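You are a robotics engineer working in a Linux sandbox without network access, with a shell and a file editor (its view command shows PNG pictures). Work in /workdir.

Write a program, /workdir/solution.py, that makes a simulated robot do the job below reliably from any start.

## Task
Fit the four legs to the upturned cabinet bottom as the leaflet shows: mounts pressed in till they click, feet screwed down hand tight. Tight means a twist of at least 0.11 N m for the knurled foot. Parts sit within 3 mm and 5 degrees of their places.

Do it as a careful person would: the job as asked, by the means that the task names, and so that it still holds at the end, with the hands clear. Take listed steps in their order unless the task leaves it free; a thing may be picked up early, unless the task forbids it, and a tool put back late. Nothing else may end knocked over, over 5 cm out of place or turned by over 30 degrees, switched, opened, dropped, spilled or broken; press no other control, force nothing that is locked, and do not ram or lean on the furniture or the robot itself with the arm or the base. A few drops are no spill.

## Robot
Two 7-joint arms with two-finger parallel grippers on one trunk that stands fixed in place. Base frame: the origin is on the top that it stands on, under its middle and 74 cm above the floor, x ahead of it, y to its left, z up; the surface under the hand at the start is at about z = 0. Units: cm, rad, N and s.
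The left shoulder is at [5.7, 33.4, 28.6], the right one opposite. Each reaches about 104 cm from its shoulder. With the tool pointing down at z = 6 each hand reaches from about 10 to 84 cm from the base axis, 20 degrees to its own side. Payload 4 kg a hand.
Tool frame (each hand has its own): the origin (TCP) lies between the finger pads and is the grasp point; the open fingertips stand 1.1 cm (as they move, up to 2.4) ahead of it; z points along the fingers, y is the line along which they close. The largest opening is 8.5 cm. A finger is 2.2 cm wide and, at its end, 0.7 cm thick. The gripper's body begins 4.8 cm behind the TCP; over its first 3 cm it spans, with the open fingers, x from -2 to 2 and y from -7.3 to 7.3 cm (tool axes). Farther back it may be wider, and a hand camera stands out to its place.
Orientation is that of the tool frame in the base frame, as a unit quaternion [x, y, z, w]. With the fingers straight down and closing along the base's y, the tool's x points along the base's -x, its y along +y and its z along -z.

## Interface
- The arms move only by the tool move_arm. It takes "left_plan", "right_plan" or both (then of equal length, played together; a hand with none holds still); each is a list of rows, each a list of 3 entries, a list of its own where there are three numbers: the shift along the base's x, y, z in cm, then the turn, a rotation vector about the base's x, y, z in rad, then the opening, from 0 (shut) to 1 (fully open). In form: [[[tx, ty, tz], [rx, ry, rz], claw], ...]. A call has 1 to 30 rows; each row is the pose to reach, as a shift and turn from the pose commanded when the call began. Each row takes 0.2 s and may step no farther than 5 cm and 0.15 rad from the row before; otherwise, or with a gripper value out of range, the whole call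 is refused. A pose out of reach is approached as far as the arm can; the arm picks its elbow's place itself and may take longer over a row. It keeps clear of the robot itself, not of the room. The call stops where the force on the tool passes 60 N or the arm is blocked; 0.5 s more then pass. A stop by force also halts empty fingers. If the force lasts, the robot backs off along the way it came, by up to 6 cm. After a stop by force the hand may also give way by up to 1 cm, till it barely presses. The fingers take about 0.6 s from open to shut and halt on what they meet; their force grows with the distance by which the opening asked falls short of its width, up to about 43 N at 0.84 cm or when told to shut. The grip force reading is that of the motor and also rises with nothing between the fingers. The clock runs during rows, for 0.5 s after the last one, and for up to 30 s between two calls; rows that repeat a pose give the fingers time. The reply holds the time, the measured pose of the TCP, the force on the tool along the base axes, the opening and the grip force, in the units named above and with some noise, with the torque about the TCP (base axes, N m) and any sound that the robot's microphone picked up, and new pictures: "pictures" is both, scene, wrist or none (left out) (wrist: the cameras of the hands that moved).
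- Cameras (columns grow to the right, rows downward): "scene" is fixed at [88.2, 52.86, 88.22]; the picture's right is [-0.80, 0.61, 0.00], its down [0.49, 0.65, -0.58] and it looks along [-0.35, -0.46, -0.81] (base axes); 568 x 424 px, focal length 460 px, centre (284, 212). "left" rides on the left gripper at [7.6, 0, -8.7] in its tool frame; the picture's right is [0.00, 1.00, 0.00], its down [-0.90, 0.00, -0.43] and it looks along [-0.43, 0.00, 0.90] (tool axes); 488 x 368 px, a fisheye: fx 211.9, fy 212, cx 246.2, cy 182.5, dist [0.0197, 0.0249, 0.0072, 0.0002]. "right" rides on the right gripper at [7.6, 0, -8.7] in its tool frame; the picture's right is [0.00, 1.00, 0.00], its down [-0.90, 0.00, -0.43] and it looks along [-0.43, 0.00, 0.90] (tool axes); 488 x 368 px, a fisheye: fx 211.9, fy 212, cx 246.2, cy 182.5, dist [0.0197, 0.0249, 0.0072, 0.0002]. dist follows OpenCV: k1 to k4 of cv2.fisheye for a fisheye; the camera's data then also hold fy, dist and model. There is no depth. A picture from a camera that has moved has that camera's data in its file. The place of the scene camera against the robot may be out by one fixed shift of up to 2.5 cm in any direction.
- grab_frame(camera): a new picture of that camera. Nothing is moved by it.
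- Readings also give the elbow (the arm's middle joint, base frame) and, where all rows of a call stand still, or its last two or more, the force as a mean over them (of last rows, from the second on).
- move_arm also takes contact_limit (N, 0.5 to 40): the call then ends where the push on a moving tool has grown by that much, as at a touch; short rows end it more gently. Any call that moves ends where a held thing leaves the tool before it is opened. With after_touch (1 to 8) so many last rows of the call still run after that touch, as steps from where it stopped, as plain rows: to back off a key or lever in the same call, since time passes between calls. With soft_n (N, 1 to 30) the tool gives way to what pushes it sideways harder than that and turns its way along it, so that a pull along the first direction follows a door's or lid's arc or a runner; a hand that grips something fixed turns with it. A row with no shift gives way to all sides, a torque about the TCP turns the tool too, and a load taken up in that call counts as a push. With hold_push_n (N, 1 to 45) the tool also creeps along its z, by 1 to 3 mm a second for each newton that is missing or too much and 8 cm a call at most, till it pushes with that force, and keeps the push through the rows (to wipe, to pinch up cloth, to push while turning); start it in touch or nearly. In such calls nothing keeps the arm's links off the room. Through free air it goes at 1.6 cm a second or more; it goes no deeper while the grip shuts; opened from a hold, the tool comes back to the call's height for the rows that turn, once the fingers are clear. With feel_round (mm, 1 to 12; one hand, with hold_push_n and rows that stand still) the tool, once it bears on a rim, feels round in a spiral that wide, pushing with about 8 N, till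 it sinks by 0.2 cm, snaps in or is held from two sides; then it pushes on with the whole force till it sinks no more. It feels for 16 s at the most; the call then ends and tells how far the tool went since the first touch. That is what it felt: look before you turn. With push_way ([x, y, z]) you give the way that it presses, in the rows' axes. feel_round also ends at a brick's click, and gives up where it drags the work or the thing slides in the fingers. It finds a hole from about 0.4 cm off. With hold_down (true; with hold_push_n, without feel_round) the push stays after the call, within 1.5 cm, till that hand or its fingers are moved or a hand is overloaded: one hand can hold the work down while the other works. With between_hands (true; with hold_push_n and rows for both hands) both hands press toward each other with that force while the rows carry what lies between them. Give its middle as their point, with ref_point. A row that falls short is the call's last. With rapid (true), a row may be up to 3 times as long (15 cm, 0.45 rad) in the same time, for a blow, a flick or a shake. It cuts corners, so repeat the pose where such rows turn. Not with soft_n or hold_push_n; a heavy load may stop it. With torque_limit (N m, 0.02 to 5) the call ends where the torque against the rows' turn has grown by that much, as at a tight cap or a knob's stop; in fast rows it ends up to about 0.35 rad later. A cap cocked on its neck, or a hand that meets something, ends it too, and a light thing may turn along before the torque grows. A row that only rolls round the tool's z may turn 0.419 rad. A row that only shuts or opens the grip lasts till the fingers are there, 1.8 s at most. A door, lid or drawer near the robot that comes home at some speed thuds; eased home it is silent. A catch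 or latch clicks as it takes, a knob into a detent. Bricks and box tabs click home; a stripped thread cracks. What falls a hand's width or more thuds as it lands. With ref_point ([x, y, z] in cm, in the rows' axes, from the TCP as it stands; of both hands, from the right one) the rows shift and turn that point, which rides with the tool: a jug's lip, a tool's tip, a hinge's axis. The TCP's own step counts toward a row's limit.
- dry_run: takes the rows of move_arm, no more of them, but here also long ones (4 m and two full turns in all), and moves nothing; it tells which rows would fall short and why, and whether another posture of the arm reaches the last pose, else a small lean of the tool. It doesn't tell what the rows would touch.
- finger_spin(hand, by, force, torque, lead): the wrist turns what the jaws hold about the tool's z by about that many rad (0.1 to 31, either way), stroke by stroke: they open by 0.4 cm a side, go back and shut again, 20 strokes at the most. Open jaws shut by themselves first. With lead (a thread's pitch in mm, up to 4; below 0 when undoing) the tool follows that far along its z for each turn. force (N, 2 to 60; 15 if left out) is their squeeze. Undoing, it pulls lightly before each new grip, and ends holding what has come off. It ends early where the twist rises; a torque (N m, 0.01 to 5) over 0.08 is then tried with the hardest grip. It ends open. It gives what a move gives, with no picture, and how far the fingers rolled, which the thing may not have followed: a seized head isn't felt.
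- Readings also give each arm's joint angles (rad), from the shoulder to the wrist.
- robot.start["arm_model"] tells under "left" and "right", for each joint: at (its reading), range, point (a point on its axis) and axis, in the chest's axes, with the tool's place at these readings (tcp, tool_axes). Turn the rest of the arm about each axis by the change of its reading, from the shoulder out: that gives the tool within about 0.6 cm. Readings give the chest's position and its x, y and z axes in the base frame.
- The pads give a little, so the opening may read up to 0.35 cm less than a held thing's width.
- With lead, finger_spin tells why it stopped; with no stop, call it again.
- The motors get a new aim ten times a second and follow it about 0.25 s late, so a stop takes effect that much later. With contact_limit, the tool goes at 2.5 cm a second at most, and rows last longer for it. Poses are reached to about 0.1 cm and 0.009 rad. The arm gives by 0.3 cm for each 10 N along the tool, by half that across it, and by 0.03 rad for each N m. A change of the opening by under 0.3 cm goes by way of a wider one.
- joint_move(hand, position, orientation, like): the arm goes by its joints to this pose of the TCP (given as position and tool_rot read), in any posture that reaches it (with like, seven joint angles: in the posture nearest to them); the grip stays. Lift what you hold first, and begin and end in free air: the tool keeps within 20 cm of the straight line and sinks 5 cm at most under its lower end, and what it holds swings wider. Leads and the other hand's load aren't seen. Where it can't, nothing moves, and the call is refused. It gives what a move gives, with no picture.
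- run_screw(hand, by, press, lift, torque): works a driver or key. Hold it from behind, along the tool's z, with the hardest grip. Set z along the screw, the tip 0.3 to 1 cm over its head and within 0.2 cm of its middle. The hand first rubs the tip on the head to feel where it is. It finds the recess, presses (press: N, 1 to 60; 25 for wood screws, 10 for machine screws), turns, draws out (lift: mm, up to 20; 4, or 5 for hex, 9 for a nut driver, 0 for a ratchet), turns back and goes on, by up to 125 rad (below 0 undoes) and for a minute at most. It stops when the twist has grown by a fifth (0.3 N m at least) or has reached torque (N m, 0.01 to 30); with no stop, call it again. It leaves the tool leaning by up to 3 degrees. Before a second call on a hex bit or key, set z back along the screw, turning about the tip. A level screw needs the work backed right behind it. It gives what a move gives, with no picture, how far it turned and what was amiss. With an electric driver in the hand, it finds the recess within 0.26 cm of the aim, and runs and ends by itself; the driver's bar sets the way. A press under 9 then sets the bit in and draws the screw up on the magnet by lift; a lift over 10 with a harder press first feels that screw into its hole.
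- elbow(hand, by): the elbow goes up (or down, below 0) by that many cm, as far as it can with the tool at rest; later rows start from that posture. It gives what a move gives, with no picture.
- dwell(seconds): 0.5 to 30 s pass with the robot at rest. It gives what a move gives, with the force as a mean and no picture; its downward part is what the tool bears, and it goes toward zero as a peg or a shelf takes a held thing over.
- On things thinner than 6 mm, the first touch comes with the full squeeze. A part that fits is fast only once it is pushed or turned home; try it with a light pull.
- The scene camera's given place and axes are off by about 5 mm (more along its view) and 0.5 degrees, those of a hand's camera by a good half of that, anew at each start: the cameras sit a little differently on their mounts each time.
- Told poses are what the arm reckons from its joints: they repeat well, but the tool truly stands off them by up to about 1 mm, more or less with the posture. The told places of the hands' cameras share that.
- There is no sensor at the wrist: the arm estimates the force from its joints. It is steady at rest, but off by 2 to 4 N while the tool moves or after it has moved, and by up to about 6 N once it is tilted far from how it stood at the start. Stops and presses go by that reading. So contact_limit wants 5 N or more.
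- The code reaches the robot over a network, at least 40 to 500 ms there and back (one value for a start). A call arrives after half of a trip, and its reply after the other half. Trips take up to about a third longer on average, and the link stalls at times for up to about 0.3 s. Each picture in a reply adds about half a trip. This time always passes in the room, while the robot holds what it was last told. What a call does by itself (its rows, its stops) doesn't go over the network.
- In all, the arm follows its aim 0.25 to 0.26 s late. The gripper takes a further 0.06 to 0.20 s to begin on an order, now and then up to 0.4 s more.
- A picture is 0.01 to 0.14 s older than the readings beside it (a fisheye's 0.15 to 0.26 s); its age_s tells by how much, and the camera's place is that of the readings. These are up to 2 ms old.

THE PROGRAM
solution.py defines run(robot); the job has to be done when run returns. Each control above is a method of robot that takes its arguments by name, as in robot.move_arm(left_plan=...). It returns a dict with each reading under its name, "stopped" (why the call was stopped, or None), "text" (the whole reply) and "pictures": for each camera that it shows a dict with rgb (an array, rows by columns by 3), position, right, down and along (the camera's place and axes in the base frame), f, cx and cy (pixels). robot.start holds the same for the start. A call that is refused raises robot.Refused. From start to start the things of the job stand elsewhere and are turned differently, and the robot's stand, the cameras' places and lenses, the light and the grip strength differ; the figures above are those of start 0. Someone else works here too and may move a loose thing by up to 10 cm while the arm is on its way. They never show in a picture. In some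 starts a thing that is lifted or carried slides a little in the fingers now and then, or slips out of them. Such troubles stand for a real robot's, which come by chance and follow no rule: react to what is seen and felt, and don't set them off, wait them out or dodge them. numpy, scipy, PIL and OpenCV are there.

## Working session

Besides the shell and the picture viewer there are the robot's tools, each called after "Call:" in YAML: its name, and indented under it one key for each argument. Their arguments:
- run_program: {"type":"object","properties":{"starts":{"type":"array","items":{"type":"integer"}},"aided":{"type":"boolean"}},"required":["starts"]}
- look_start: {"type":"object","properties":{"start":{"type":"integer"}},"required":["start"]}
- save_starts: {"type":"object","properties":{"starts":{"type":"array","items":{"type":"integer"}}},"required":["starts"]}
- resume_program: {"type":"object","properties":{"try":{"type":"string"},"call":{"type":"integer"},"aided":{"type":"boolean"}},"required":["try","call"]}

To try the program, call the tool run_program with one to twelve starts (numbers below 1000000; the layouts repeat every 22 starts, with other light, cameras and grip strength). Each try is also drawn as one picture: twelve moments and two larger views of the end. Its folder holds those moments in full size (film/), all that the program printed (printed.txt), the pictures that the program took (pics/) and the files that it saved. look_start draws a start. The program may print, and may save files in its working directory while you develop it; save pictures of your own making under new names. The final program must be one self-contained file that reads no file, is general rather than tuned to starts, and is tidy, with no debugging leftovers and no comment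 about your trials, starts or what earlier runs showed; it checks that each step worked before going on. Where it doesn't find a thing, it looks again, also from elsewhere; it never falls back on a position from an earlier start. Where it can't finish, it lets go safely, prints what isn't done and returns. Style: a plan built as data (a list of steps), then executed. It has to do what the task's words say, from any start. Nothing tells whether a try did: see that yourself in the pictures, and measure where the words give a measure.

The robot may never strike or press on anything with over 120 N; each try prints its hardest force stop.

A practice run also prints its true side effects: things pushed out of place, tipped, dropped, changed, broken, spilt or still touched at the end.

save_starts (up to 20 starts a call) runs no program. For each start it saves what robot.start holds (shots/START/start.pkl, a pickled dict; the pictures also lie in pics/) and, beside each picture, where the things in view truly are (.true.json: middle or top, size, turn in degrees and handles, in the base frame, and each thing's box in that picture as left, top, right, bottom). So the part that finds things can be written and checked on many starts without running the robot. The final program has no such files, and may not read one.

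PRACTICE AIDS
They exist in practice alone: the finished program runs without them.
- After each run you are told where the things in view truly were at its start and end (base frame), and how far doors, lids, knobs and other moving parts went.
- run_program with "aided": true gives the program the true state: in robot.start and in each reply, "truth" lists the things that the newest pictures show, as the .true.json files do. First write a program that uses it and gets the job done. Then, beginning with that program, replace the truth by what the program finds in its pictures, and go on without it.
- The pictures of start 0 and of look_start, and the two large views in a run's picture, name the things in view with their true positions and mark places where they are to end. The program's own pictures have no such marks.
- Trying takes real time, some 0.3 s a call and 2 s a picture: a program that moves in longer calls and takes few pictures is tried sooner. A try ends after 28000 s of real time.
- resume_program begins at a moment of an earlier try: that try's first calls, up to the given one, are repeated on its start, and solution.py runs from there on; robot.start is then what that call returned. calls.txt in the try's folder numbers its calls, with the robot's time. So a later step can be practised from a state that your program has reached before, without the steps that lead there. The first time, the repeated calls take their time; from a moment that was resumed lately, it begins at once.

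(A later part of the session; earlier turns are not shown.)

```bash
cd /workdir; cat src/1_geometry.py src/2_things.py src/3_views.py
```

```text
import contextlib
import functools
import itertools
import math
import re
from dataclasses import dataclass, replace

import cv2
import numpy as np
from scipy import ndimage
from scipy.linalg import block_diag
from scipy.optimize import least_squares
from scipy.spatial.transform import Rotation

# ---------------------------------------------------------------- geometry (cm, rad; poses are 4 x 4)

UP = np.array([0.0, 0.0, 1.0])
DOWN = np.diag([-1.0, 1.0, -1.0])


def rot(vector):
    return Rotation.from_rotvec(vector).as_matrix()


def rot_z(angle):
    return rot([0, 0, angle])


def rotvec(matrix):
    return Rotation.from_matrix(matrix).as_rotvec()


def pose(position=(0, 0, 0), axes=None):
    result = np.eye(4)
    result[:3, 3] = position
    if axes is not None:
        result[:3, :3] = axes
    return result


def apply(frame, points):
    return np.asarray(points, float) @ frame[:3, :3].T + frame[:3, 3]


def shifted(frame, by):
    return pose(frame[:3, 3] + by, frame[:3, :3])


def nudged(frame, step):
    """The frame shifted by step[:3] and turned by step[3:], both in its own axes."""
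    return frame @ pose(step[:3], rot(step[3:6]))


def backed(tool, by):
    return tool @ pose(-by * UP)


def rolled(frame, angle):
    return frame @ pose(axes=rot_z(angle))


def unit(vectors):
    return vectors / (np.linalg.norm(vectors, axis=-1, keepdims=True) + 1e-12)


def angle_between(a, b):
    return math.acos(np.clip(unit(a) @ unit(b), -1, 1))


def heading(frame):
    return math.atan2(frame[1, 0], frame[0, 0])


def tilt(frame):
    return angle_between(frame[:3, 2], UP)


def distance(a, b):
    return float(np.linalg.norm(a[:3, 3] - b[:3, 3]))


def level_distance(a, b):
    return float(np.linalg.norm(a[:2, 3] - b[:2, 3]))


def matched(frame, like):
    """The frame turned about its own z so that its x lies as near as it can to that of the other."""
    x = like[:3, 0] @ frame[:3, :3]
    return rolled(frame, math.atan2(x[1], x[0]))


def wrap(angle, period=2 * math.pi):
    return (angle + period / 2) % period - period / 2


def circle(radius, corners=32):
    angles = np.arange(corners) * 2 * math.pi / corners
    return radius * np.stack([np.cos(angles), np.sin(angles)], 1)


def rectangle(length, width, x=0.0, y=0.0):
    return np.array([[1, 1], [-1, 1], [-1, -1], [1, -1]]) * [length / 2, width / 2] + [x, y]


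def lifted(flat, z):
    flat = np.asarray(flat, float)
    return np.concatenate([flat, np.full(flat.shape[:-1] + (1,), float(z))], -1)


def along_outline(polygon, spacing):
    """Evenly spread points on a counter-clockwise polygon, and the outward normal at each."""
    sides = np.roll(polygon, -1, 0) - polygon
    ends = np.cumsum(np.linalg.norm(sides, axis=1))
    count = 4 * math.ceil(ends[-1] / spacing / 4)
    way = (np.arange(count) + 0.5) * ends[-1] / count
    side = np.searchsorted(ends, way)
    direction = unit(sides[side])
    points = polygon[side] + sides[side] - direction * (ends[side] - way)[:, None]
    return points, direction[:, ::-1] * [1, -1]


class Prism:
    """A convex counter-clockwise polygon, drawn out from one height to another."""

    def __init__(self, polygon, bottom, top):
        self.polygon, self.bottom, self.top = np.asarray(polygon, float), bottom, top
        walls = unit(np.roll(self.polygon, -1, 0) - self.polygon)[:, ::-1] * [1, -1]
        self.normals = np.vstack([lifted(walls, 0), UP, -UP])
        self.offsets = np.append((walls * self.polygon).sum(1), [top, -bottom])
        self.corners = np.vstack([lifted(self.polygon, bottom), lifted(self.polygon, top)])

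    def gap(self, points):
        """How far the points lie outside (below 0: inside)."""
        return (points @ self.normals.T - self.offsets).max(-1)

    def crossed(self, eye, rays):
        slope = rays @ self.normals.T
        reach = (self.offsets - self.normals @ eye) / np.where(np.abs(slope) < 1e-9, 1e-9, slope)
        return np.where(slope < -1e-9, reach, 0).max(1) < np.where(slope < -1e-9, np.inf, reach).min(1)

    def skin(self, spacing):
        ring = np.vstack([along_outline(self.polygon, spacing)[0], self.polygon[::1 + len(self.polygon) // 9]])
        levels = np.linspace(self.bottom, self.top, math.ceil((self.top - self.bottom) / spacing) + 1)
        core = (ring + self.polygon.mean(0)) / 2
        return np.vstack([lifted(ring, z) for z in levels] + [lifted(core, self.bottom), lifted(core, self.top)])

    def edges(self, spacing):
        """Rows of: a point on an edge, the edge's direction, the normals of its two faces."""
        rows = []
        for z, cap in ((self.bottom, -UP), (self.top, UP)):
            points, normals = along_outline(self.polygon, spacing)
            for point, normal in zip(lifted(points, z), lifted(normals, 0)):
                rows.append([point, np.cross(UP, normal), normal, cap])
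        count = max(1, round((self.top - self.bottom) / spacing))
        walls = self.normals[:-2]
        for z in self.bottom + (np.arange(count) + 0.5) * (self.top - self.bottom) / count:
            for point, before, after in zip(lifted(self.polygon, z), np.roll(walls, 1, 0), walls):
                rows.append([point, UP, before, after])
        return np.array(rows)


def box(x0, x1, y0, y1, z0, z1):
    return Prism(rectangle(abs(x1 - x0), abs(y1 - y0), (x0 + x1) / 2, (y0 + y1) / 2), z0, z1)


# ---------------------------------------------------------------- the things and the hand

BOARD_TOP, PANEL_TOP = 0.9, 2.7
PANEL_OUTLINE = rectangle(27.0, 34.4)
LEAFLET_BASE = rectangle(19.3, 42.0)
STATIONS = [(9.2, -11.2), (9.2, 11.2), (-9.2, -11.2), (-9.2, 11.2)]
PEG_SPAN = 3.2
PANEL_HOLES = np.array([[x, y + side * PEG_SPAN, 0] for x, y in STATIONS for side in (-1, 1)])

# Round the panel's middle: the bench and the job board with its holders, and room kept for the tray beside them.
BOARD = ([box(-80, 80, -100, 100, -20, 0), box(-16.5, 17.5, -44, 44, 0, BOARD_TOP)]
         + [Prism(rectangle(3.8, 3.8, x, y), 0, 3.7) for x, y in ((-12.5, -34.5), (-12.5, -25), (-8, 24), (-8, 33.5))]
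         + [Prism(rectangle(8.8, 2.4, x, y), 0, 2.3) for x in (-2.1, 9.7) for y in (-34.5, -25)]
         + [Prism(rectangle(4.8, 4.8, x, y), 0, 2.3) for x in (2, 10.3) for y in (24, 33.5)])
TRAY = [box(-60, 6, -90, -47, 0, 5.2), box(-55, 3, -90, -49.5, 0, 11), box(-55, 3, -90, -52, 0, 15.5)]
ARM_POSTS = [Prism(circle(6.0, 12) + [6, y], 0, 30) for y in (-33, 33)]
LEAFLET = Prism([(9.8, 0), (-3.5, 26.9), (-9.8, 0)], -21.1, 21.1)
LEAFLET_AXES = pose(axes=rot([math.pi / 2, 0, 0]))


def mirrored(quarter):
    """The polygon whose first quadrant has these corners."""
    half = np.vstack([quarter, np.array(quarter)[::-1] * [-1, 1]])
    return np.vstack([half, -half])


@dataclass(eq=False)
class Kind:
    """A kind of part, in its own axes: z up as fitted, origin at its middle."""
    name: str
    prisms: list        # its solid
    marks: list         # outlines on its top face, +1 if brighter outside and -1 if brighter inside
    darkness: float     # how far brightness helps colour in telling it from the wood
    symmetry: int       # how many turns about z leave it the same (0: all)
    rests: tuple        # the leans about x at which it comes to rest
    tips: tuple         # leans about x and y from which it tips upright when let go
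    handles: list       # where the pads may take it: width, heights on its axis, directions in degrees, cost
    seat: float         # height of its middle, when put in, above the middle of what takes it
    entry: float        # how deep it goes in

    def __post_init__(self):
        top = max(prism.top for prism in self.prisms)
        self.corners = np.vstack([prism.corners for prism in self.prisms])
        self.edges = np.vstack([prism.edges(0.3) for prism in self.prisms])
        self.skin = np.vstack([prism.skin(1.0) for prism in self.prisms])
        rows = []
        for polygon, sign in self.marks:
            points, normals = along_outline(polygon, 0.3)
            rows += [[point, np.cross(UP, normal), sign * normal] for point, normal in zip(lifted(points, top), lifted(normals, 0))]
        self.mark_edges = np.array(rows)

    def silhouette(self, eye):
        """Rows of point, direction and outward normal on the outline as seen from the eye."""
        sight = self.edges[:, 0] - eye
        rim = (self.edges[:, 2] * sight).sum(1) * (self.edges[:, 3] * sight).sum(1) < 0
        edges, sight = self.edges[rim], sight[rim]
        outward = unit(np.cross(edges[:, 1], sight))
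        outward *= np.sign((outward * (edges[:, 2] + edges[:, 3])).sum(1))[:, None]
        free = np.abs((unit(sight) * edges[:, 1]).sum(1)) < 0.95
        for prism in self.prisms:
            free &= ~prism.crossed(eye, sight + 0.02 * outward) & ~prism.crossed(eye, sight + 0.15 * outward)
        return np.stack([edges[:, 0], edges[:, 1], outward], 1)[free]

    def height(self, axes):
        """How high its middle lies over what it rests on, when it is turned so."""
        return -(self.corners @ axes[2]).min()

    def seen_marks(self, eye):
        return self.mark_edges[unit(eye - self.mark_edges[:, 0])[:, 2] > 0.3]

    def turns(self):
        count = self.symmetry or 12
        return [pose(axes=rot_z(2 * math.pi * k / count)) for k in range(count)]


THREAD_PITCH, THREAD_LENGTH = 0.4, 1.6
FOOT_WIDTH, FOOT_RIM = 5.3, 1.3

MOUNT = Kind(
    'mount',
    [Prism(circle(2.0), -0.3, 1.95), Prism(mirrored([(4.27, 0.74), (3.98, 1.22), (1.12, 2.48)]), -0.74, -0.3),
     Prism(circle(0.4, 8) + [PEG_SPAN, 0], -1.95, -0.74), Prism(circle(0.4, 8) - [PEG_SPAN, 0], -1.95, -0.74)],
    marks=[(rectangle(2.35, 2.35), 1)], darkness=0.4, symmetry=2, seat=0.75, entry=1.2,
    rests=(0, 0.52, 1.79, math.pi), tips=((0.75, 0), (0, 0.9)),
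    handles=[(4.0, (1.1, 1.35, 1.6, 2.0), range(0, 360, 15), 0), (4.96, (-0.5,), (0, 180), 1.0)])
LEG = Kind(
    'leg',
    [Prism(circle(1.69), -1.95, 4.25), Prism(rectangle(2.2, 2.2), -4.22, -1.95)],
    marks=[(circle(1.22), 1)], darkness=0.0, symmetry=4, seat=3.95, entry=2.25,
    rests=(0, math.pi / 2, math.pi), tips=(),
    handles=[(3.3, (2.0, 0.5, -1.0), range(15, 360, 30), 0), (3.4, (2.0, 0.5, -1.0), range(0, 360, 30), 0.4)])
FOOT = Kind(
    'foot',
    [Prism(circle(2.7), 0.78, 1.87), Prism(circle(2.1), 1.87, 2.0), Prism(circle(1.1, 16), -1.9, 0.78)],
    marks=[(circle(2.11), -1), (circle(1.59), 1)], darkness=0.4, symmetry=0, seat=5.25, entry=1.0,
    rests=(0, 1.05, math.pi), tips=(),
    handles=[(FOOT_WIDTH, (FOOT_RIM, 1.7), range(0, 360, 15), 0), (2.2, (-0.7, -1.2), range(0, 360, 15), 0.6)])
KINDS = (MOUNT, LEG, FOOT)

FULL_OPENING = 8.5


def fingertip_lead(width):
    """How far the fingertips stand ahead of the TCP at this opening."""
    return math.sqrt(5.715 ** 2 - (width / 2 - 0.55) ** 2) - 3.255


def gripper_solids(width):
    half, tip = width / 2, fingertip_lead(width)
    solids = [box(-2, 2, -3.8, 3.8, -9, -4.8)]
    for side in (-1, 1):
        solids += [box(-1.1, 1.1, side * half, side * (half + 0.75), tip - 1.8, tip),
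                   box(-1.1, 1.1, side * half, side * (half + 1.5), tip - 3.8, tip - 1.8),
                   box(-1.95, 1.95, side * (half - 0.3), side * (half + 3.0), tip - 6.5, tip - 3.6),
                   box(-1.95, 1.95, side * min(half - 0.3, 1.6), side * max(half + 3.0, 6.4), -9, tip - 5.5)]
    return solids


@functools.lru_cache(maxsize=None)
def hand_points(width):
    """Points all over the fingers, the gripper, its camera and the wrist, in the tool's axes."""
    bulky = [Prism(circle(4.4, 12), -14, -7.5), Prism(circle(5.2, 12), -36, -14), box(3, 10.5, -3, 3, -14.5, -7)]
    return np.vstack([solid.skin(0.9) for solid in gripper_solids(width)] + [solid.skin(1.8) for solid in bulky])


@dataclass(eq=False)
class Hold:
    """A part between the pads."""
    kind: Kind
    frame: np.ndarray   # the part's pose in the tool's axes
    width: float
    pitch: float = 0.0  # of the tool off the part's axis
    cost: float = 0.0

    def tool_at(self, frame):
        """The tool's pose when the part has this one."""
        return frame @ np.linalg.inv(self.frame)


def hold_at(kind, width, axes, height, depth=1.0):
    """The hold with the pads at this height on the part's axis, and the fingertips depth past it."""
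    tool = pose(height * UP - (fingertip_lead(width) - depth) * axes[:, 2], axes)
    return Hold(kind, np.linalg.inv(tool), width, angle_between(axes[:, 2], -UP))


@functools.lru_cache(maxsize=None)
def holds(kind):
    """All the ways to hold a part in which only the pads touch it."""
    result = []
    pitches = np.radians([0, 8, 16, 24, 35, 45, 55, 65, 75, 85, 95, 102, 110, 120, 135, 150, 165, 180])
    for width, heights, directions, cost in kind.handles:
        fingers = hand_points(round(width + 0.6, 1))
        fingers = fingers[np.linalg.norm(fingers, axis=1) < 9]
        for pitch, turn in itertools.product(np.append(pitches, -pitches[1:-1]), np.radians(directions)):
            axes = rot_z(turn) @ DOWN @ rot([0, pitch, 0])
            across_pegs = 0.15 * abs(math.cos(turn)) if kind is MOUNT else 0
            for (rank, height), depth in itertools.product(enumerate(heights), (1.0, 0.5)):
                hold = hold_at(kind, width, axes, height, depth)
                points = apply(hold.tool_at(pose()), fingers)
                if min(prism.gap(points).min() for prism in kind.prisms) > 0.2:
                    hold.cost = cost + abs(pitch) + across_pegs + 0.2 * rank + 1.0 - depth
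                    result.append(hold)
    return result


# ---------------------------------------------------------------- pictures

WOOD_TINT = 0.35


class View:
    """A picture of a hand's fisheye camera, with the pixels that the gripper leaves free."""

    def __init__(self, picture, tool, width, mounting):
        u, _, vt = np.linalg.svd(np.stack([picture['right'], picture['down'], picture['along']], 1))
        self.told = pose(picture['position'], u @ vt)
        self.tool = tool
        self.focal = np.array([picture['f'], picture['fy']])
        self.middle = np.array([picture['cx'], picture['cy']])
        self.lens = np.array(picture['dist'], float)
        self.mount(mounting)

        rgb = np.asarray(picture['rgb'], np.float32)
        rows, columns = np.indices(rgb.shape[:2])
        free = (np.hypot(columns - self.middle[0], rows - self.middle[1]) < 1.1 * self.focal[0]).astype(np.uint8)
        for solid in gripper_solids(width):
            pixels = self.project(apply(tool, solid.skin(1.0)))
            cv2.fillConvexPoly(free, cv2.convexHull(np.round(pixels).astype(np.int32)), 0)
        self.free = cv2.erode(free, np.ones((5, 5), np.uint8), borderValue=0).astype(np.float32)

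        # Most of any picture is wood, whose red-to-blue ratio lies a fixed step above that of the grey parts.
        rgb = cv2.GaussianBlur(rgb, (0, 0), 0.6)
        soft = np.log(cv2.GaussianBlur(rgb, (0, 0), 0.8) + 6)
        ratio = soft[..., 0] - soft[..., 2]
        neutral = np.median(ratio[self.free > 0]) - WOOD_TINT
        self.light = rgb.mean(2)
        self.warmth = rgb[..., 0] * math.exp(-neutral / 2) - rgb[..., 2] * math.exp(neutral / 2)
        self.tint = (ratio - neutral) / WOOD_TINT
        glare = 0.4 * np.log(self.light / np.median(self.light[self.free > 0]) + 1e-3).clip(-0.6, 1)
        glare += ((self.light - 175) / 100).clip(0, 1)
        self.grey = np.clip(np.minimum(1.8 - 2.8 * (self.tint + glare), 3.5 + 2 * self.tint), 0, 1)
        self.soft_grey = cv2.GaussianBlur(self.grey, (0, 0), 1.5)

    def mount(self, mounting):
        self.frame = nudged(self.told, mounting)
        self.eye = self.frame[:3, 3]

    def project(self, points):
        local = (np.asarray(points) - self.eye) @ self.frame[:3, :3]
        radius = np.hypot(local[..., 0], local[..., 1]) + 1e-9
        angle = np.minimum(np.arctan2(radius, local[..., 2]), 1.6)
        bent = angle * np.polyval(np.append(self.lens[::-1], 1), angle ** 2)
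        return local[..., :2] * (bent / radius)[..., None] * self.focal + self.middle

    def index(self, pixels):
        whole = np.clip(np.round(pixels).astype(int), 0, np.array(self.free.shape[::-1]) - 1)
        return whole[..., 1], whole[..., 0]

    def sample(self, image, pixels):
        return ndimage.map_coordinates(image, [pixels[..., 1], pixels[..., 0]], order=1, mode='constant')

    def at(self, image, points):
        """The image at these points of the room, and whether the camera has them in sight."""
        pixels = self.project(points)
        return self.sample(image, pixels), self.sample(self.free, pixels) > 0.99

    def across(self, frame, rows):
        """Pixels of the edge points in rows, and the unit step across each edge in the picture."""
        pixels = self.project(apply(frame, rows[:, 0]))
        along = unit(self.project(apply(frame, rows[:, 0] + 0.01 * rows[:, 1])) - pixels)
        normal = along[:, ::-1] * [1, -1]
        outward = self.project(apply(frame, rows[:, 0] + 0.01 * rows[:, 2])) - pixels
        return pixels, normal * np.sign((normal * outward).sum(1))[:, None]


def find_hole(view, guess, reach):
    """The middle of the dark hole within reach of the guess, on the guess's level; None if there is none."""
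    steps = np.arange(-1.1 - reach, 1.101 + reach, 0.05)
    grid = lifted(np.stack(np.meshgrid(steps, steps, indexing='ij'), -1), 0) + guess
    light, seen = view.at(view.light, grid)
    smooth = np.where(seen, ndimage.gaussian_filter(light, 4), np.inf)
    smooth[np.linalg.norm(grid - guess, axis=-1) > reach] = np.inf
    middle = grid.reshape(-1, 3)[np.argmin(smooth)]
    for _ in range(2):
        radius = np.linalg.norm(grid - middle, axis=-1)
        if not seen[radius < 1.1].all():
            return None
        ring = light[(radius > 0.85) & (radius < 1.1)]
        wood = np.median(ring)
        weight = np.clip((0.82 - light / wood) / 0.15, 0, 1) * (radius < 0.85)
        if np.percentile(ring, 5) < 0.75 * wood or not 0.35 < weight.sum() * 0.05 ** 2 < 1.4:
            return None
        middle = np.tensordot(weight, grid, 2) / weight.sum()
    return middle


def find_outline(views, image, outline, near, reach, yaws):
    """The level pose near a point at which image(view) best rises into the outline, and how well (0 to 1)."""
    cell = 0.3
    steps = np.arange(-reach - 24, reach + 24, cell)
    grid = lifted(np.stack(np.meshgrid(steps, steps, indexing='ij'), -1), 0) + near
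    slopes, count = np.zeros(grid.shape[:2] + (2,)), 0
    for view in views:
        level, seen = view.at(image(view), grid)
        seen = ndimage.binary_erosion(seen, iterations=3)[..., None]
        slope = np.stack([ndimage.gaussian_filter(level, 1.3, order=order) for order in ((1, 0), (0, 1))], -1)
        slopes, count = slopes + seen * slope / (np.linalg.norm(slope, axis=-1, keepdims=True) + 0.02), count + seen
    slopes = (slopes / np.maximum(count, 1)).astype(np.float32)
    points, normals = along_outline(outline, 1.0)
    best = (None, -1)
    for yaw in np.radians(yaws):
        turn = rot_z(yaw)[:2, :2]
        kernel = np.zeros((161, 161, 2), np.float32)
        kernel[tuple(np.round(points @ turn.T / cell).astype(int).T + 80)] = -normals @ turn.T / len(points)
        match = sum(cv2.filter2D(slopes[..., k], -1, kernel[..., k], borderType=cv2.BORDER_CONSTANT) for k in (0, 1))
        match[np.abs(grid - near).max(-1) > reach] = -1
        if match.max() > best[1]:
            best = (pose(grid.reshape(-1, 3)[match.argmax()], rot_z(yaw)), match.max())
    return best


def find_panel(views):
    return find_outline(views, lambda view: np.log(view.light + 10), PANEL_OUTLINE,
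                        np.array([52, 0, PANEL_TOP]), 24, np.arange(-90, 90, 1.5))


def find_leaflet(views, panel):
    """It stands between the panel and the robot, and is paler than the wood."""
    return find_outline(views, lambda view: -np.minimum(view.tint, 1.2), LEAFLET_BASE,
                        np.array([panel[0, 3] - 36, panel[1, 3], 0]), 11, np.arange(-30, 30, 1.0))


def fit_holes(views, panel, mounting):
    """Fit the panel's pose and the camera's mounting to the holes. Also gives how many were seen."""
    stiffness = [0.1, 0.1, 0.5, 30, 30, 1] + [1.5] * 3 + [80] * 3
    sights = []
    for reach in (1.3, 0.5):
        for view in views:
            view.mount(mounting)
        found = [(view, hole, find_hole(view, apply(panel, hole), reach)) for view in views for hole in PANEL_HOLES]
        sights = [(view, hole, view.project(middle)) for view, hole, middle in found if middle is not None]
        if len(sights) < 2:
            break

        def misses(step):
            for view in views:
                view.mount(mounting + step[6:])
            frame = nudged(panel, step)
            errors = [view.project(apply(frame, hole)) - pixel for view, hole, pixel in sights]
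            return np.concatenate(errors + [step * stiffness])

        step = least_squares(misses, np.zeros(12), loss='soft_l1', f_scale=0.4, x_scale='jac').x
        panel, mounting = nudged(panel, step), mounting + step[6:]
    for view in views:
        view.mount(mounting)
    errors = [np.linalg.norm(view.project(apply(panel, hole)) - pixel) for view, hole, pixel in sights]
    return panel, mounting, sum(error < 1.5 for error in errors)
```

```bash
cd /workdir; cat src/4_parts.py src/5_hand.py
```

```text
# ---------------------------------------------------------------- finding parts

SUPPORTS = (0, 0.9, 1.8, 2.7)   # heights that a loose part may rest on
LIKELY, SURE = 0.45, 0.62       # qualities of a fit


@dataclass(eq=False)
class Part:
    kind: Kind
    frame: np.ndarray
    quality: float = 0.0            # the share of its edges that the pictures bore out
    evidence: float = -math.inf     # how many of them, less those that were missing
    views: tuple = ()

    def gap(self, points):
        local = apply(np.linalg.inv(self.frame), points)
        return np.min([prism.gap(local) for prism in self.kind.prisms], 0)


def eye_in(frame, view):
    return (view.eye - frame[:3, 3]) @ frame[:3, :3]


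def match_edges(kind, frame, view, reach, others=()):
    """Look across each model edge in sight for the picture's edge: points, normals, pixels found, strengths."""
    eye = eye_in(frame, view)
    outline, marks = kind.silhouette(eye), kind.seen_marks(eye)
    rows = np.vstack([outline, marks])
    is_mark = np.arange(len(rows)) >= len(outline)
    pixels, normals = view.across(frame, rows)
    usable = np.all([view.sample(view.free, pixels + side * normals) > 0.99 for side in (-1, 1)], 0)
    for other in others:
        eye = eye_in(other.frame, view)
        if angle_between(other.frame[:3, 3] - view.eye, frame[:3, 3] - view.eye) > 0.7:
            continue
        rays = apply(np.linalg.inv(other.frame) @ frame, rows[:, 0] + 0.25 * rows[:, 2] * ~is_mark[:, None]) - eye
        in_front = np.linalg.norm(eye) < np.linalg.norm(eye_in(frame, view))
        for prism in other.kind.prisms:
            usable &= ~(prism.crossed(eye, rays) & (~is_mark | in_front))
    rows, pixels, normals, is_mark = rows[usable], pixels[usable], normals[usable], is_mark[usable]

    steps = np.arange(-reach - 1.5, reach + 1.51, 0.5)
    probes = pixels[:, None] + steps[:, None] * normals[:, None]
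    along = normals[:, None, ::-1] * [1, -1]
    light, warmth = (np.mean([view.sample(image, probes + k * along) for k in (-1, 0, 1)], 0)
                     for image in (view.light, view.warmth))
    profile = np.where(is_mark[:, None], light, warmth + kind.darkness * light)
    scale = np.where(is_mark, 0.25 * light.max(1) + 4, 0.3 * light.max(1) + 4)
    rise = (profile[:, 4:] - profile[:, :-4]) / scale[:, None]
    steps = steps[2:-2]
    peak = 1 + np.argmax((np.minimum(rise, 0.7 + 0.3 * rise) * (1 - 0.4 * (steps / reach) ** 2))[:, 1:-1], 1)
    index = np.arange(len(rows))
    for _ in range(2):
        peak = np.clip(peak + (rise[index, peak + 1] > rise[index, peak]) - (rise[index, peak - 1] > rise[index, peak]),
                       1, len(steps) - 2)
    before, top, after = (rise[index, peak + k] for k in (-1, 0, 1))
    offset = steps[peak] + 0.25 * np.clip((after - before) / np.maximum(2 * top - before - after, 1e-6), -2, 2)
    return rows[:, 0], normals, pixels + offset[:, None] * normals, np.clip(top, 0, 0.5) * 2


def refine(kind, frame, views, reaches=(6, 4, 3, 2, 2), others=(), anchor=None, slack=(1, 1, 1, 0.5, 0.5, 0.5)):
    """Fit a part's pose to the edges in the views, tied to the anchor by the slack in the part's axes."""
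    anchor = frame if anchor is None else anchor
    # With several views, each may sit a fraction of a pixel off, since the arm's told poses are not exact.
    tie = np.diag(np.append(1 / np.array(slack, float) ** 2, np.full(2 * len(views), 10.0 if len(views) > 1 else 1e6)))
    for reach in reaches:
        matches = [(view,) + match_edges(kind, frame, view, reach, others) for view in views]
        strength = np.concatenate([match[4] for match in matches])
        if len(strength) < 25:
            return Part(kind, frame)

        def misses(trial):
            return np.concatenate([((view.project(apply(trial, points)) - found) * normals).sum(1)
                                   for view, points, normals, found, _ in matches])

        miss = misses(frame)
        slopes = np.hstack([np.stack([(misses(nudged(frame, step)) - miss) / 1e-3 for step in np.eye(6) * 1e-3], 1),
                            block_diag(*[match[2] for match in matches])])
        away = np.linalg.inv(anchor) @ frame
        away = np.concatenate([away[:3, 3], rotvec(away[:3, :3]), np.zeros(2 * len(views))])
        step = np.zeros(len(away))
        for width in (reach, reach / 2, reach / 3, reach / 3):
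            weight = strength / (1 + ((miss + slopes @ step) / width) ** 2) ** 2
            step = -np.linalg.solve(slopes.T * weight @ slopes + tie, slopes.T * weight @ miss + tie @ away)
        frame = nudged(frame, step)
    agreement = strength * np.exp(-((miss + slopes @ step) / 0.8) ** 2)
    return Part(kind, frame, agreement.mean(), (agreement - 0.4).sum(), tuple(views))


def best_views(views, point, count):
    """The nearest views that show the point, from sides as different as can be."""
    probes = point + np.vstack([np.eye(3), -np.eye(3)]) * 2
    worth = {view: view.at(view.free, probes)[1].mean() ** 2 / np.linalg.norm(view.eye - point) for view in views}
    chosen = []
    while len(chosen) < count and max(worth.values(), default=0) > 0.006:
        chosen.append(max(worth, key=worth.get))
        worth = {view: value * min(1, 0.4 + 2 * angle_between(view.eye - point, chosen[-1].eye - point))
                 for view, value in worth.items() if view is not chosen[-1]}
    return chosen


def rough_poses(kind, lean, spot, views):
    """The two poses with this lean near the spot whose outlines best part grey from wood, with their scores."""
    steps = np.arange(-3.0, 3.1, 0.6)
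    span = 2 * math.pi / (kind.symmetry or 24) if abs(math.sin(lean)) < 0.1 else 2 * math.pi
    ranked = []
    for yaw in np.arange(0, span - 0.01, math.pi / 12):
        axes = rot_z(yaw) @ rot([lean, 0, 0])
        places = np.array(list(itertools.product(steps + spot[0], steps + spot[1], SUPPORTS))) + kind.height(axes) * UP
        frame = pose(places.mean(0), axes)
        total, weight = np.zeros(len(places)), np.full(len(places), 15.0)
        for view in views:
            pixels, normals = view.across(frame, kind.silhouette(eye_in(frame, view))[::2])
            pixels = pixels + (view.project(places) - view.project(frame[:3, 3]))[:, None]
            inner, outer = (view.index(pixels + side * normals) for side in (-2, 2))
            usable = view.free[inner] * view.free[outer]
            total += ((view.soft_grey[inner] - 0.7 * view.soft_grey[outer]) * usable).sum(1)
            weight += usable.sum(1)
        ranked.append(((total / weight).max(), pose(places[np.argmax(total / weight)], axes)))
    return sorted(ranked, key=lambda entry: -entry[0])[:2]


def polish(part, views, others=(), **tie):
    """Refine a part's pose; a leg shows its turn at the tenon alone, so it is tried at several."""
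    turns = np.radians([0, 22, 45, 67]) if part.kind is LEG else [0]
    fits = [refine(part.kind, rolled(part.frame, turn), views, (4, 3, 2, 2, 2), others, **tie) for turn in turns]
    return max(fits, key=lambda fit: fit.quality)


def identify(spot, views, others):
    """The part that best explains what the views show at the spot, or None."""
    views = best_views(views, spot, 4)
    if len(views) < 2:
        return None
    rough = [(score, kind, frame) for kind in KINDS for lean in kind.rests
             for score, frame in rough_poses(kind, lean, spot, views[:3])]
    least = max(0.35, max(score for score, _, _ in rough) - 0.2)
    parts = [refine(kind, frame, views, others=others) for score, kind, frame in rough if score > least]
    parts = [part for part in parts if -0.6 < apply(part.frame, part.kind.corners)[:, 2].min() < PANEL_TOP + 0.7]
    if not parts:
        return None
    return polish(max(parts, key=lambda part: part.evidence), views, others)


def find_parts(views, low, high, known, taken):
    """The parts between two corners of the bench besides the known ones, and grey spots that are unexplained.

    Room that looks grey from all sides is explained piece by piece; taken(points) tells where no part can be."""
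    cell = 0.7
    axes = [np.arange(a, b, cell) for a, b in zip(low, high)] + [np.arange(1.2, 12, cell)]
    voxels = np.stack(np.meshgrid(*axes, indexing='ij'), -1)
    grey, seen = np.zeros(voxels.shape[:3]), np.zeros(voxels.shape[:3])
    for view in views:
        value, in_sight = view.at(view.grey, voxels)
        in_sight &= np.linalg.norm(voxels - view.eye, axis=-1) < 48
        grey += value * in_sight
        seen += in_sight
    solid = (seen >= 2) & (grey > 0.75 * seen)
    solid[solid] = ~taken(voxels[solid])
    for part in known:
        solid[solid] = part.gap(voxels[solid]) > 1.2
    parts, spots = [], []
    for _ in range(30):
        lumps = ndimage.label(solid)[0]
        solid &= np.isin(lumps, lumps[voxels[..., 2] < 5.5])
        bulk = ndimage.gaussian_filter(solid.sum(2) * cell, 1.5)
        if bulk.max() < 0.7:
            break
        apart = np.linalg.norm(voxels[..., :2] - voxels[:, :, 0, :2].reshape(-1, 2)[bulk.argmax()], axis=-1)
        spot = voxels[solid & (apart < 3)].mean(0)
        part = identify(spot, views, known + parts)
        solid &= apart > 2
        if (part and part.quality > LIKELY and not taken(part.frame[:3, 3])
                and all(distance(part.frame, other.frame) > 2.5 for other in known + parts)):
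            parts.append(part)
            solid[solid] = part.gap(voxels[solid]) > 1.2
        else:
            spots.append(spot)
    return parts, spots


# ---------------------------------------------------------------- the hands

class Trouble(Exception):
    """Something went wrong that another look and another go may mend."""


class Hand:
    ROLL_RANGE = 2.7                                        # of the wrist, either way, that plans may use
    USUAL_POSTURE = [-0.3, 0.2, -0.3, 1.55, 0.1, 1.5, 0.0]

    def __init__(self, robot, name, side):
        self.robot, self.name, self.side = robot, name, side
        model = robot.start['arm_model'][name]
        chain = np.array([model['point'][k] for k in (1, 3, 5)] + [model['tcp']])
        self.shoulder = chain[0] + robot.start['chest position']
        self.upper_arm, self.forearm, self.hand_length = np.linalg.norm(np.diff(chain, axis=0), axis=1)
        self.mounting = np.zeros(6)     # the camera's true place against its told one
        self.claw = 1.0
        self.load = None                # the hold on a part, if there is one
        self.latched = None             # whether a mount was last heard to snap in or to pop out
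        self.read(robot.start)

    def read(self, reply):
        self.reply = reply
        axes = Rotation.from_quat(reply[self.name + '_tool_rot']).as_matrix()
        self.tool = pose(reply[self.name + '_position'], axes)
        self.width = reply[self.name + '_opening']
        self.joints = reply[self.name + '_joint angles']
        self.twist = reply[self.name + '_moment'][2]
        for sound in re.findall('snap|pop', ' '.join(re.findall('heard:.*', reply['text']))):
            self.latched = sound == 'snap'
        return reply

    def wrist(self, tool):
        return apply(tool, -self.hand_length * UP)

    def elbow(self, tool):
        """Roughly where the elbow is with the tool at this pose; None if the arm can't get there."""
        wrist = self.wrist(tool)
        span = np.linalg.norm(wrist - self.shoulder)
        if not 26 < span < self.upper_arm + self.forearm - 0.9:
            return None
        way = (wrist - self.shoulder) / span
        along = (span ** 2 + self.upper_arm ** 2 - self.forearm ** 2) / (2 * span)
        elbow = self.shoulder + along * way + math.sqrt(self.upper_arm ** 2 - along ** 2) * unit(UP - way[2] * way)
        return elbow if angle_between(wrist - elbow, tool[:3, 2]) < 2.02 else None

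    def easy_turn(self, tool):
        """The turn about the vertical at which the wrist is in the middle of its range there."""
        x, y, _ = self.wrist(tool) - self.shoulder
        return self.side * (math.pi - 0.3) + math.atan2(y, max(x, 30))

    def upright(self, position):
        """The tool's pose there with the fingers down and the wrist at ease."""
        return pose(position, rot_z(self.easy_turn(pose(position, DOWN))) @ DOWN)

    def split(self, tool, near=None):
        """An orientation as a lean from straight down and a turn about the vertical."""
        near = self.easy_turn(tool) if near is None else near
        lean = unit(np.cross(-UP, tool[:3, 2])) * angle_between(-UP, tool[:3, 2])
        return lean, near + wrap(heading(rot(-lean) @ tool[:3, :3] @ DOWN) - near)

    def roll(self, tool):
        return abs(self.split(tool)[1] - self.easy_turn(tool))

    def is_wound_up(self):
        """Whether the shoulder or the wrist has gone over into a posture that reaches less."""
        return abs(self.joints[0]) > 2.0 or abs(self.joints[4]) > 2.0 or self.joints[5] < 0

    def unwind(self):
        """Go by the joints to the usual posture for the present pose, unless the robot finds no way."""
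        with contextlib.suppress(self.robot.Refused):
            self.read(self.robot.joint_move(hand=self.name, position=self.reply[self.name + '_position'],
                                            orientation=self.reply[self.name + '_tool_rot'], like=self.USUAL_POSTURE))

    def path(self, stops, step=4.0, swing=0.13):
        """Poses in small steps from the first stop through the others, with the wrist kept off its ends."""
        poses = []
        wound = self.side * self.joints[6] if stops[0] is self.tool else 0
        lean, turn = self.split(stops[0], self.easy_turn(stops[0]) - wound)
        for start, goal in zip(stops, stops[1:]):
            new_lean, new_turn = self.split(goal, turn)
            if abs(new_turn - turn) > 0.3 or level_distance(start, goal) > 8:
                new_turn = self.split(goal)[1]
            count = max(1, math.ceil(max(distance(start, goal) / step,
                                         (np.linalg.norm(new_lean - lean) + abs(new_turn - turn)) / swing)))
            for t in np.arange(1, count + 1) / count:
                poses.append(pose((1 - t) * start[:3, 3] + t * goal[:3, 3],
                                  rot((1 - t) * lean + t * new_lean) @ rot_z((1 - t) * turn + t * new_turn) @ DOWN))
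            poses.append(goal)
            lean, turn = new_lean, new_turn
        return poses

    def rows(self, poses):
        position, axes = self.tool[:3, 3], self.tool[:3, :3]
        return {self.name + '_plan': [[(frame[:3, 3] - position).tolist(), rotvec(frame[:3, :3] @ axes.T).tolist(),
                                       self.claw] for frame in poses]}

    def can_go(self, stops):
        try:
            return 'fall short' not in self.robot.dry_run(**self.rows(self.path([self.tool, *stops], 30, 0.9)))['text']
        except self.robot.Refused:
            return False

    def play(self, poses, **options):
        """Run through the poses in one call, and tell why it stopped early, if it did."""
        stopped = self.read(self.robot.move_arm(**self.rows(poses), **options))['stopped']
        self.check_load()
        return stopped

    def check_load(self):
        if self.load and self.width < self.load.width - 1.2:
            name, self.load = self.load.kind.name, None
            raise Trouble(f'the {name} slipped out of the {self.name} hand')

    def move(self, *stops, step=4.0):
        """Go through the stops in free air."""
        poses = self.path([self.tool, *stops], step)
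        for first in range(0, len(poses), 30):
            stopped = self.play(poses[first:first + 30])
            if stopped:
                raise Trouble(f'the {self.name} arm was stopped: {stopped}')
        if distance(self.tool, stops[-1]) > 1.0:
            raise Trouble(f'the {self.name} arm fell short')

    def settle(self, goal):
        """Take up the last millimetre to the goal."""
        for _ in range(3):
            self.move(goal)
            if distance(self.tool, goal) < 0.04 and np.linalg.norm(rotvec(self.tool[:3, :3] @ goal[:3, :3].T)) < 0.005:
                break

    def feel(self, goal, force, step=0.5):
        """Go slowly toward the goal, and tell whether something was touched on the way."""
        step = max(step, distance(self.tool, goal) / 28)
        return bool(self.play(self.path([self.tool, goal], step), contact_limit=force))

    def set_fingers(self, width):
        self.claw = min(1.0, width / FULL_OPENING)
        self.play([self.tool] * 3)

    def still_holds(self):
        try:
            self.set_fingers(0)
        except Trouble:
            return False
        return True

    def look(self):
        self.play([self.tool], pictures='wrist')
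        return View(self.reply['pictures'][self.name], self.tool, round(self.width, 1), self.mounting)
```

```bash
cd /workdir; cat src/6_bench.py dev/hook.py
```

```text
# ---------------------------------------------------------------- the bench as it is known, and ways across it

CRUISE = 11.0           # the least height for anything that crosses the bench, so that it passes over a standing leg
STAND_OFF = 5.0         # how far behind the grip the hand has a last look
FINGER_ROOM = 1.6       # how much wider than a part the fingers open
MAX_PITCH = 0.45        # a part that is held farther off its axis is stood up and taken anew
STAND_SPOTS = [(0, 0), (7, 0), (0, -8), (0, 8), (-5, 0)]
BELOW = {LEG: MOUNT, FOOT: LEG}


class Bench:
    def __init__(self):
        self.panel = pose([52, 0, PANEL_TOP])   # the middle of the work space, until the panel has been seen
        self.board = None
        self.leaflet = None
        self.loose = []
        self.fitted = {}    # (kind, station) to the part's pose in the panel's axes

    def station(self, number):
        return self.panel @ pose(lifted(STATIONS[number], 0), rot_z(math.pi / 2))

    def fitted_part(self, kind, number):
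        return Part(kind, self.panel @ self.fitted[kind, number])

    def parts(self, without=()):
        return ([part for part in self.loose if part not in without]
                + [self.fitted_part(*key) for key in self.fitted if key not in without])

    def missing(self):
        """Whether some part is neither fitted nor surely found."""
        kinds = [kind for kind, _ in self.fitted] + [part.kind for part in self.loose if part.quality > SURE]
        return any(kinds.count(kind) < len(STATIONS) for kind in KINDS)

    def scenery(self):
        """Pose and shape of what stands on the bench besides the job."""
        things = [(pose(), post) for post in ARM_POSTS]
        if self.board is not None:
            things += [(self.board, prism) for prism in TRAY]
        if self.leaflet is not None:
            things.append((self.leaflet @ LEAFLET_AXES, LEAFLET))
        return things

    def in_scenery(self, points):
        return np.any([prism.gap(apply(np.linalg.inv(frame), points)) < -0.5 for frame, prism in self.scenery()], 0)

    def solids(self, without=()):
        solids = [(self.panel, Prism(PANEL_OUTLINE, -1.8, 0))] + self.scenery()
        if self.board is not None:
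            solids += [(self.board, prism) for prism in BOARD]
        solids += [(part.frame, prism) for part in self.parts(without) for prism in part.kind.prisms]
        return [(np.linalg.inv(frame), prism, apply(frame, prism.corners)) for frame, prism in solids]

    def base(self, kind, number):
        """The pose of what takes a part at a station: the pair of holes, the mount or the leg."""
        return self.station(number) if kind is MOUNT else self.fitted_part(BELOW[kind], number).frame

    def stands(self, hold, most_lean):
        """Poses in which a held part can be left on the middle of the panel, each with a cost.

        The more upright the better; one that lies is best taken up again from the side, where the arms have room."""
        kind, result = hold.kind, []
        leans = [(lean, 0) for lean in kind.rests] + list(kind.tips)
        leans = sorted({(sign * x, sign * y) for x, y in leans for sign in (1, -1) if x + y < most_lean})
        pads_level = rot_z(0 if kind is MOUNT else -math.atan2(hold.frame[1, 1], hold.frame[1, 0]))
        for lean, yaw in itertools.product(leans, np.arange(12) * math.pi / 6):
            axes = rot_z(yaw) @ rot([*lean, 0]) @ pads_level
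            cost = math.hypot(*lean)
            if cost > 1:
                cost += abs(axes[0, 2 if cost < 3 else 0])
            result += [(self.panel @ pose([x, y, kind.height(axes)], axes), cost) for x, y in STAND_SPOTS]
        return result


def seats(kind, base, lift=0.0):
    """The poses in which a part is home on its base, or lifted above that."""
    return [base @ pose((kind.seat + lift) * UP) @ turn for turn in kind.turns()]


def room(solids, points):
    """The least gap between the points and the solids, as far as it is under 2 cm."""
    least = 2.0
    low, high = points.min(0), points.max(0)
    for inverse, prism, corners in solids:
        near, far = corners.min(0) - 2, corners.max(0) + 2
        if (near < high).all() and (far > low).all():
            close = points[((points > near) & (points < far)).all(1)]
            least = min(least, prism.gap(apply(inverse, close)).min(initial=2.0))
    return least


def body_points(width, load=None):
    points = hand_points(round(width, 1))
    return np.vstack([points, apply(load.frame, load.kind.skin)]) if load else points


def arm_room(hand, solids, tools, body):
    """The least gap round hand, load and forearm at these poses; below 0 if one of them is out of reach."""
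    least = 2.0
    for tool in tools:
        elbow = hand.elbow(tool)
        if elbow is None:
            return -9.0
        forearm = np.linspace(hand.wrist(tool), elbow, 12)
        forearm = (forearm[:, None] + 6 * np.vstack([np.eye(3), -np.eye(3)])).reshape(-1, 3)
        least = min(least, room(solids, apply(tool, body)), room(solids, forearm))
        if least < 0:
            break
    return least


def find_route(hand, bench, start, goal, body):
    """Stops that lead up, across and down to the goal, clear of everything; None if there are none."""
    def raised(frame, z, x=None):
        return pose([frame[0, 3] if x is None else x, frame[1, 3], max(z, frame[2, 3])], frame[:3, :3])

    lowest = max(start[2, 3], goal[2, 3])
    if level_distance(start, goal) > 12:
        lowest = CRUISE - min((body @ frame[2, :3]).min() for frame in (start, goal))
    middle, solids = bench.panel[0, 3], bench.solids()
    for z in lowest + np.array([0, 3, 6, 10, 15, 21]):
        if arm_room(hand, solids, hand.path([raised(goal, z), goal], 2.5), body) < 0.15:
            return None
        for via in ([], [start], [goal], [start, goal]):
            stops = [raised(start, z)] + [raised(frame, z, middle) for frame in via] + [raised(goal, z)]
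            if arm_room(hand, solids, hand.path(stops, 3.0, 0.25)[1:-2], body) > 1.5:
                return [stop for stop in stops if min(distance(stop, start), distance(stop, goal)) > 0.01] + [goal]
    return None


def placings(hand, solids, homes, load):
    """Of the homes (pose and cost) for the load, those that the hand can serve, the cheapest first."""
    options = []
    for home, cost in homes:
        tool = load.tool_at(home)
        lean = angle_between(tool[:3, 2], -UP)
        if lean < 1.6 and hand.elbow(tool) is not None and hand.roll(tool) < hand.ROLL_RANGE:
            options.append((cost + 0.3 * lean + 0.05 * hand.roll(tool) ** 2, home, tool))
    for _, home, tool in sorted(options, key=lambda option: option[0]):
        leaving, coming = [tool, backed(tool, STAND_OFF)], [shifted(tool, z * UP) for z in (1, 4, 8)]
        if (arm_room(hand, solids, [tool], body_points(load.width)) > 0.25
                and arm_room(hand, solids, leaving, body_points(load.width + FINGER_ROOM)) > 0.4
                and arm_room(hand, solids, coming, body_points(load.width, load)) > 0.4):
            yield home, tool


def deliveries(hand, bench, load, number):
    """Ways to bring a load to its station: a pose over the bare panel, stops on to beside the seat, and the last pose."""
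    kind = load.kind
    poised = [(seat, 0) for seat in seats(kind, bench.base(kind, number), kind.entry)]
    for home, tool in placings(hand, bench.solids([(BELOW.get(kind), number)]), poised, load):
        ahead = unit(tool[:3, 0] * [1, 1, 0])
        beside = shifted(tool, 3 * UP - 6.5 * ahead)
        middle = shifted(tool, (bench.panel - home)[:3, 3] * [1, 1, 0] - 3.25 * ahead)
        middle[2, 3] = max(beside[2, 3], CRUISE + 4)
        body = body_points(load.width, load)
        onward = arm_room(hand, bench.solids(), [middle], body) > 0.5 and find_route(hand, bench, middle, beside, body)
        if onward:
            yield middle, onward, tool


def hold_options(hand, solids, part, most_pitch):
    """The holds on a loose part that leave room all round, the best first."""
    options = []
    for hold in holds(part.kind):
        tool = hold.tool_at(part.frame)
        lean, slant = angle_between(tool[:3, 2], -UP), abs(tool[2, 1])
        if hold.pitch < most_pitch and lean < 1.15 and slant < 0.65:
            roll = hand.roll(tool)
            strain = 0.3 * lean + 0.3 * slant + 0.015 * roll ** 2 + (roll > hand.ROLL_RANGE)
            options.append((hold.cost + strain, hold, tool))
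    ready = []
    for cost, hold, tool in sorted(options, key=lambda option: option[0]):
        while ready and ready[0][0] <= cost:
            yield ready.pop(0)[1]
        coming = [backed(tool, back) for back in (0, STAND_OFF / 2, STAND_OFF)]
        gap = arm_room(hand, solids, coming, body_points(hold.width + FINGER_ROOM))
        if gap > 0.2:
            leaving = [shifted(tool, z * UP) for z in (0.2, 3, 7, 11)]
            gap = min(gap, arm_room(hand, solids, leaving, body_points(hold.width)))
        if gap > 0.2:
            ready = sorted(ready + [(cost + 0.4 * max(0, 1.2 - gap) ** 2, hold)], key=lambda option: option[0])
    for _, hold in ready:
        yield hold


def hold_plans(hands, bench, part, number):
    """Ways to take a part, the best first: the hand, the hold, and stands for it (None: straight to the station)."""
    def direct(hand):
        for hold in hold_options(hand, around, part, MAX_PITCH):
            if any(deliveries(hand, bench, hold, number)):
                yield hand, hold, None

    def by_stand(hand, most_lean):
        for hold in hold_options(hand, around, part, math.inf):
            stands = bench.stands(hold, most_lean)
            if any(placings(hand, around, stands, hold)):
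                yield hand, hold, stands

    around, lean = bench.solids([part]), tilt(part.frame)
    aside, station_aside = (frame[1, 3] - bench.panel[1, 3] for frame in (part.frame, bench.station(number)))
    hands = sorted(hands, key=lambda hand: -hand.side * (aside + station_aside))
    near = [hand for hand in hands if hand.side * aside > -18]
    for group in (near, [hand for hand in hands if hand not in near]):
        ways = [direct(hand) for hand in group]
        ways += [by_stand(hand, most) for most in (max(0.1, lean - 0.4), lean + 0.4) for hand in group]
        for way in ways:
            yield from itertools.islice(way, 25)




# ======== development hook (not part of the final program)
import pickle, time, traceback
np.set_printoptions(precision=2, suppress=True, linewidth=200)
_LOG = open('log.txt', 'w'); _VIEWS = []; _Q = []; _S = dict(clock=0, truth=[], n=0)
_NAMES = {'mount': 'leg mount', 'leg': 'cabinet leg', 'foot': 'knurled foot'}
def _say(*a): print('%6.1f #%d' % (_S['clock'], _S['n']), *a, file=_LOG, flush=True)
class _Proxy:
    def __init__(s, r): s.r = r; s.start = r.start; s.Refused = r.Refused
    def __getattr__(s, name):
        def call(**kw):
            r = getattr(s.r, name)(**kw); _S['n'] += 1
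            if r.get('truth'): _S['truth'] = r['truth']
            _S['clock'] = r.get('clock', _S['clock'])
            extra = [l[:230] for l in r['text'].split('\n') if not l.startswith(('left_', 'right_', 'chest', 'clock', 'left joints', 'right joints', 'every row', 'pictures', 'left:', 'right:')) and l.strip()]
            h = kw.get('hand') or ('left' if 'left_plan' in kw else 'right')
            opts = {k: v for k, v in kw.items() if not k.endswith('_plan') and k != 'pictures'}
            if name != 'dry_run': _Q.append((_S['n'], h, r[h + '_position'], r[h + '_tool_rot'], r[h + '_joint angles'], r[h + '_elbow']))
            if name == 'dry_run':
                if extra: _say('    dry', [extra[0].replace('(1 is at the shoulder)', '').replace('hand would fall short', '')[:150]], 'q', [q for q in _Q if q[1] == h][-1:] and [q for q in _Q if q[1] == h][-1][4])
            elif extra or opts or r['stopped']: _say('    ', name, opts, r[h + '_position'], 'F', r[h + '_wrist_force'], 'Mz', r[h + '_moment'][2], 'op', r[h + '_opening'], extra)
            for k, p in (r.get('pictures') or {}).items(): _S['pic'] = p; _S['hand'] = k
            return r
        return call
def _err(kind, f):
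    T = [t for t in _S['truth'] if t['name'] == _NAMES[kind.name]]
    s = '%s %s yaw %.1f tilt %.1f' % (kind.name, f[:3, 3], math.degrees(heading(f)), math.degrees(tilt(f)))
    if not T: return s
    t = min(T, key=lambda t: np.linalg.norm(f[:3, 3] - t['centre']))
    return s + ' | err %s yaw %.1f tilt %.1f' % (f[:3, 3] - t['centre'], math.degrees(wrap(heading(f) - math.radians(t['yaw']), 2 * math.pi / (kind.symmetry or 1e4))), math.degrees(tilt(f)) - t['tilt'])
def _wrap(cls, name, after=None, before=None):
    f = getattr(cls, name)
    def g(*a, **k):
        if before: before(*a, **k)
        r = f(*a, **k)
        if after: after(r, *a, **k)
        return r
    setattr(cls, name, g)
def _looked(v, hand):
    v.n = len(_VIEWS)
    _VIEWS.append(dict(pic={**_S['pic'], 'rgb': cv2.imencode('.png', _S['pic']['rgb'])[1]}, tool=hand.tool, width=hand.width, hand=hand.name, mounting=hand.mounting, truth=_S['truth'], call=_S['n'],
                       load=hand.load and (hand.load.kind.name, hand.load.frame.copy()), parts=[(p.kind.name, p.frame) for p in _S['job'].bench.parts()]))
_wrap(Hand, 'look', _looked)
_wrap(Job, '__init__', lambda r, job, robot: _S.update(job=job))
def _stock(r, job, views, low, high):
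    full = high[0] - low[0] > 30
    _say('STOCK' if full else 'closer', 'views', views and (views[0].n, views[-1].n), 'panel', job.bench.panel[:3, 3], 'leaflet', job.bench.leaflet[:2, 3], 'spots', np.array(r)[:, :2].round().tolist() if r else 0)
    for p in job.bench.loose:
        if np.all((low < p.frame[:2, 3]) & (p.frame[:2, 3] < high)): _say('    st', _err(p.kind, p.frame), 'q %.2f' % p.quality)
_wrap(Job, 'take_stock', _stock)
_wrap(Job, 'reach_for', lambda r, job, kind, n: _say('PICK', r[0].name, n, 'direct' if r[3] is None else 'via stand', _err(kind, r[1].frame)))
_wrap(Job, 'pick', lambda r, job, hand, part, grip: _say('  picked lean %.0f turn %.1f' % (np.degrees(np.linalg.norm(hand.split(hand.tool)[0])), hand.split(hand.tool)[1]), 'op', hand.width, 'load', hand.load.frame[:3, 3], 'pitch %.0f' % np.degrees(hand.load.pitch), 'q', hand.joints))
_refine = refine
def refine(*a, **k):
    p = _refine(*a, **k); _S['q'] = p.quality; _S['fit'] = p; return p
_polish = polish
def polish(*a, **k):
    p = _polish(*a, **k); _S['q'] = p.quality; return p
def _moved(hand):
    d = np.linalg.inv(_S['before']) @ hand.load.frame
    return 'moved %.2f %s' % (np.linalg.norm(d[:3, 3]), np.degrees(rotvec(d[:3, :3])).round())
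_wrap(Job, 'measure_load', lambda r, job, hand, view, **k: _say('  v%d load' % view.n, _moved(hand), 'op', hand.width, 'q %.2f' % _S['q'], _err(hand.load.kind, view.tool @ hand.load.frame)),
      lambda job, hand, view, **k: _S.update(before=hand.load.frame.copy()))
_wrap(Job, 'measure_base', lambda r, job, kind, n, view: _say('  v%d base' % view.n, 'q %.2f' % _S['q'], _err(BELOW[kind], r) if kind in BELOW else (r[:3, 3], round(math.degrees(heading(r)), 1))))
_wrap(Job, 'press_in', lambda r, job, hand, seat, search: _say('  PRESSED' if r else '  MISSED', hand.load.kind.name, 'search', search, 'proud %.2f' % ((hand.tool @ hand.load.frame)[2, 3] - seat[2, 3]), hand.latched))
_wrap(Job, 'see_fitted', lambda r, job, hand, kind, n: _say('  INPLACE', r is not None, 'q %.2f' % _S['q'], *(() if r is None else ('off', r[:3, 3] - job.bench.fitted_part(kind, n).frame[:3, 3], _err(kind, r)))))
_wrap(Hand, 'unwind', lambda r, hand: _say('UNWOUND', hand.name, hand.joints), lambda hand: _say('UNWIND', hand.name, hand.joints))
_wrap(Job, 'carry_to_station', lambda r, job, hand, n: r or _say('NOCARRY', hand.name, hand.joints))
_attempt = attempt
def attempt(job, name, calls):
    def guard(action):
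        def g(*a):
            try: action(*a)
            except Trouble: raise
            except Exception: _say('CRASH'); traceback.print_exc(file=_LOG); raise
        return g
    return _attempt(job, name, [(guard(c[0]), *c[1:]) for c in calls])
_find_leaflet = find_leaflet
def find_leaflet(*a):
    r = _find_leaflet(*a); _say('leaflet q %.2f' % r[1]); return r
_find_panel = find_panel
def find_panel(*a):
    r = _find_panel(*a); _say('panel q %.2f' % r[1], r[0][:3, 3], '%.1f' % math.degrees(heading(r[0]))); return r
_wrap(Job, 'tighten', lambda r, job, hand: _say('  TWIST %.2f' % r, hand.latched))
for _n in ('put_down', 'screw_down', 'recover', 'survey', 'latch_again', 'lower_loads'): _wrap(Job, _n, None, lambda *a, _n=_n, **k: _say(_n.upper()))
_ti = Trouble.__init__
Trouble.__init__ = lambda s, text: (_ti(s, text), _say('TROUBLE', text, 'q %.2f' % _S.get('q', 0), 'v%d' % (len(_VIEWS) - 1)))[0]
_run = run
def run(robot):
    t = time.time()
    try: _run(_Proxy(robot))
    except Exception: traceback.print_exc(file=_LOG); raise
    finally:
        _say('END real %.0f cpu %.0f' % (time.time() - t, time.process_time()))
        pickle.dump(_VIEWS, open('views.pkl', 'wb')); pickle.dump(_Q, open('joints.pkl', 'wb'))
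```

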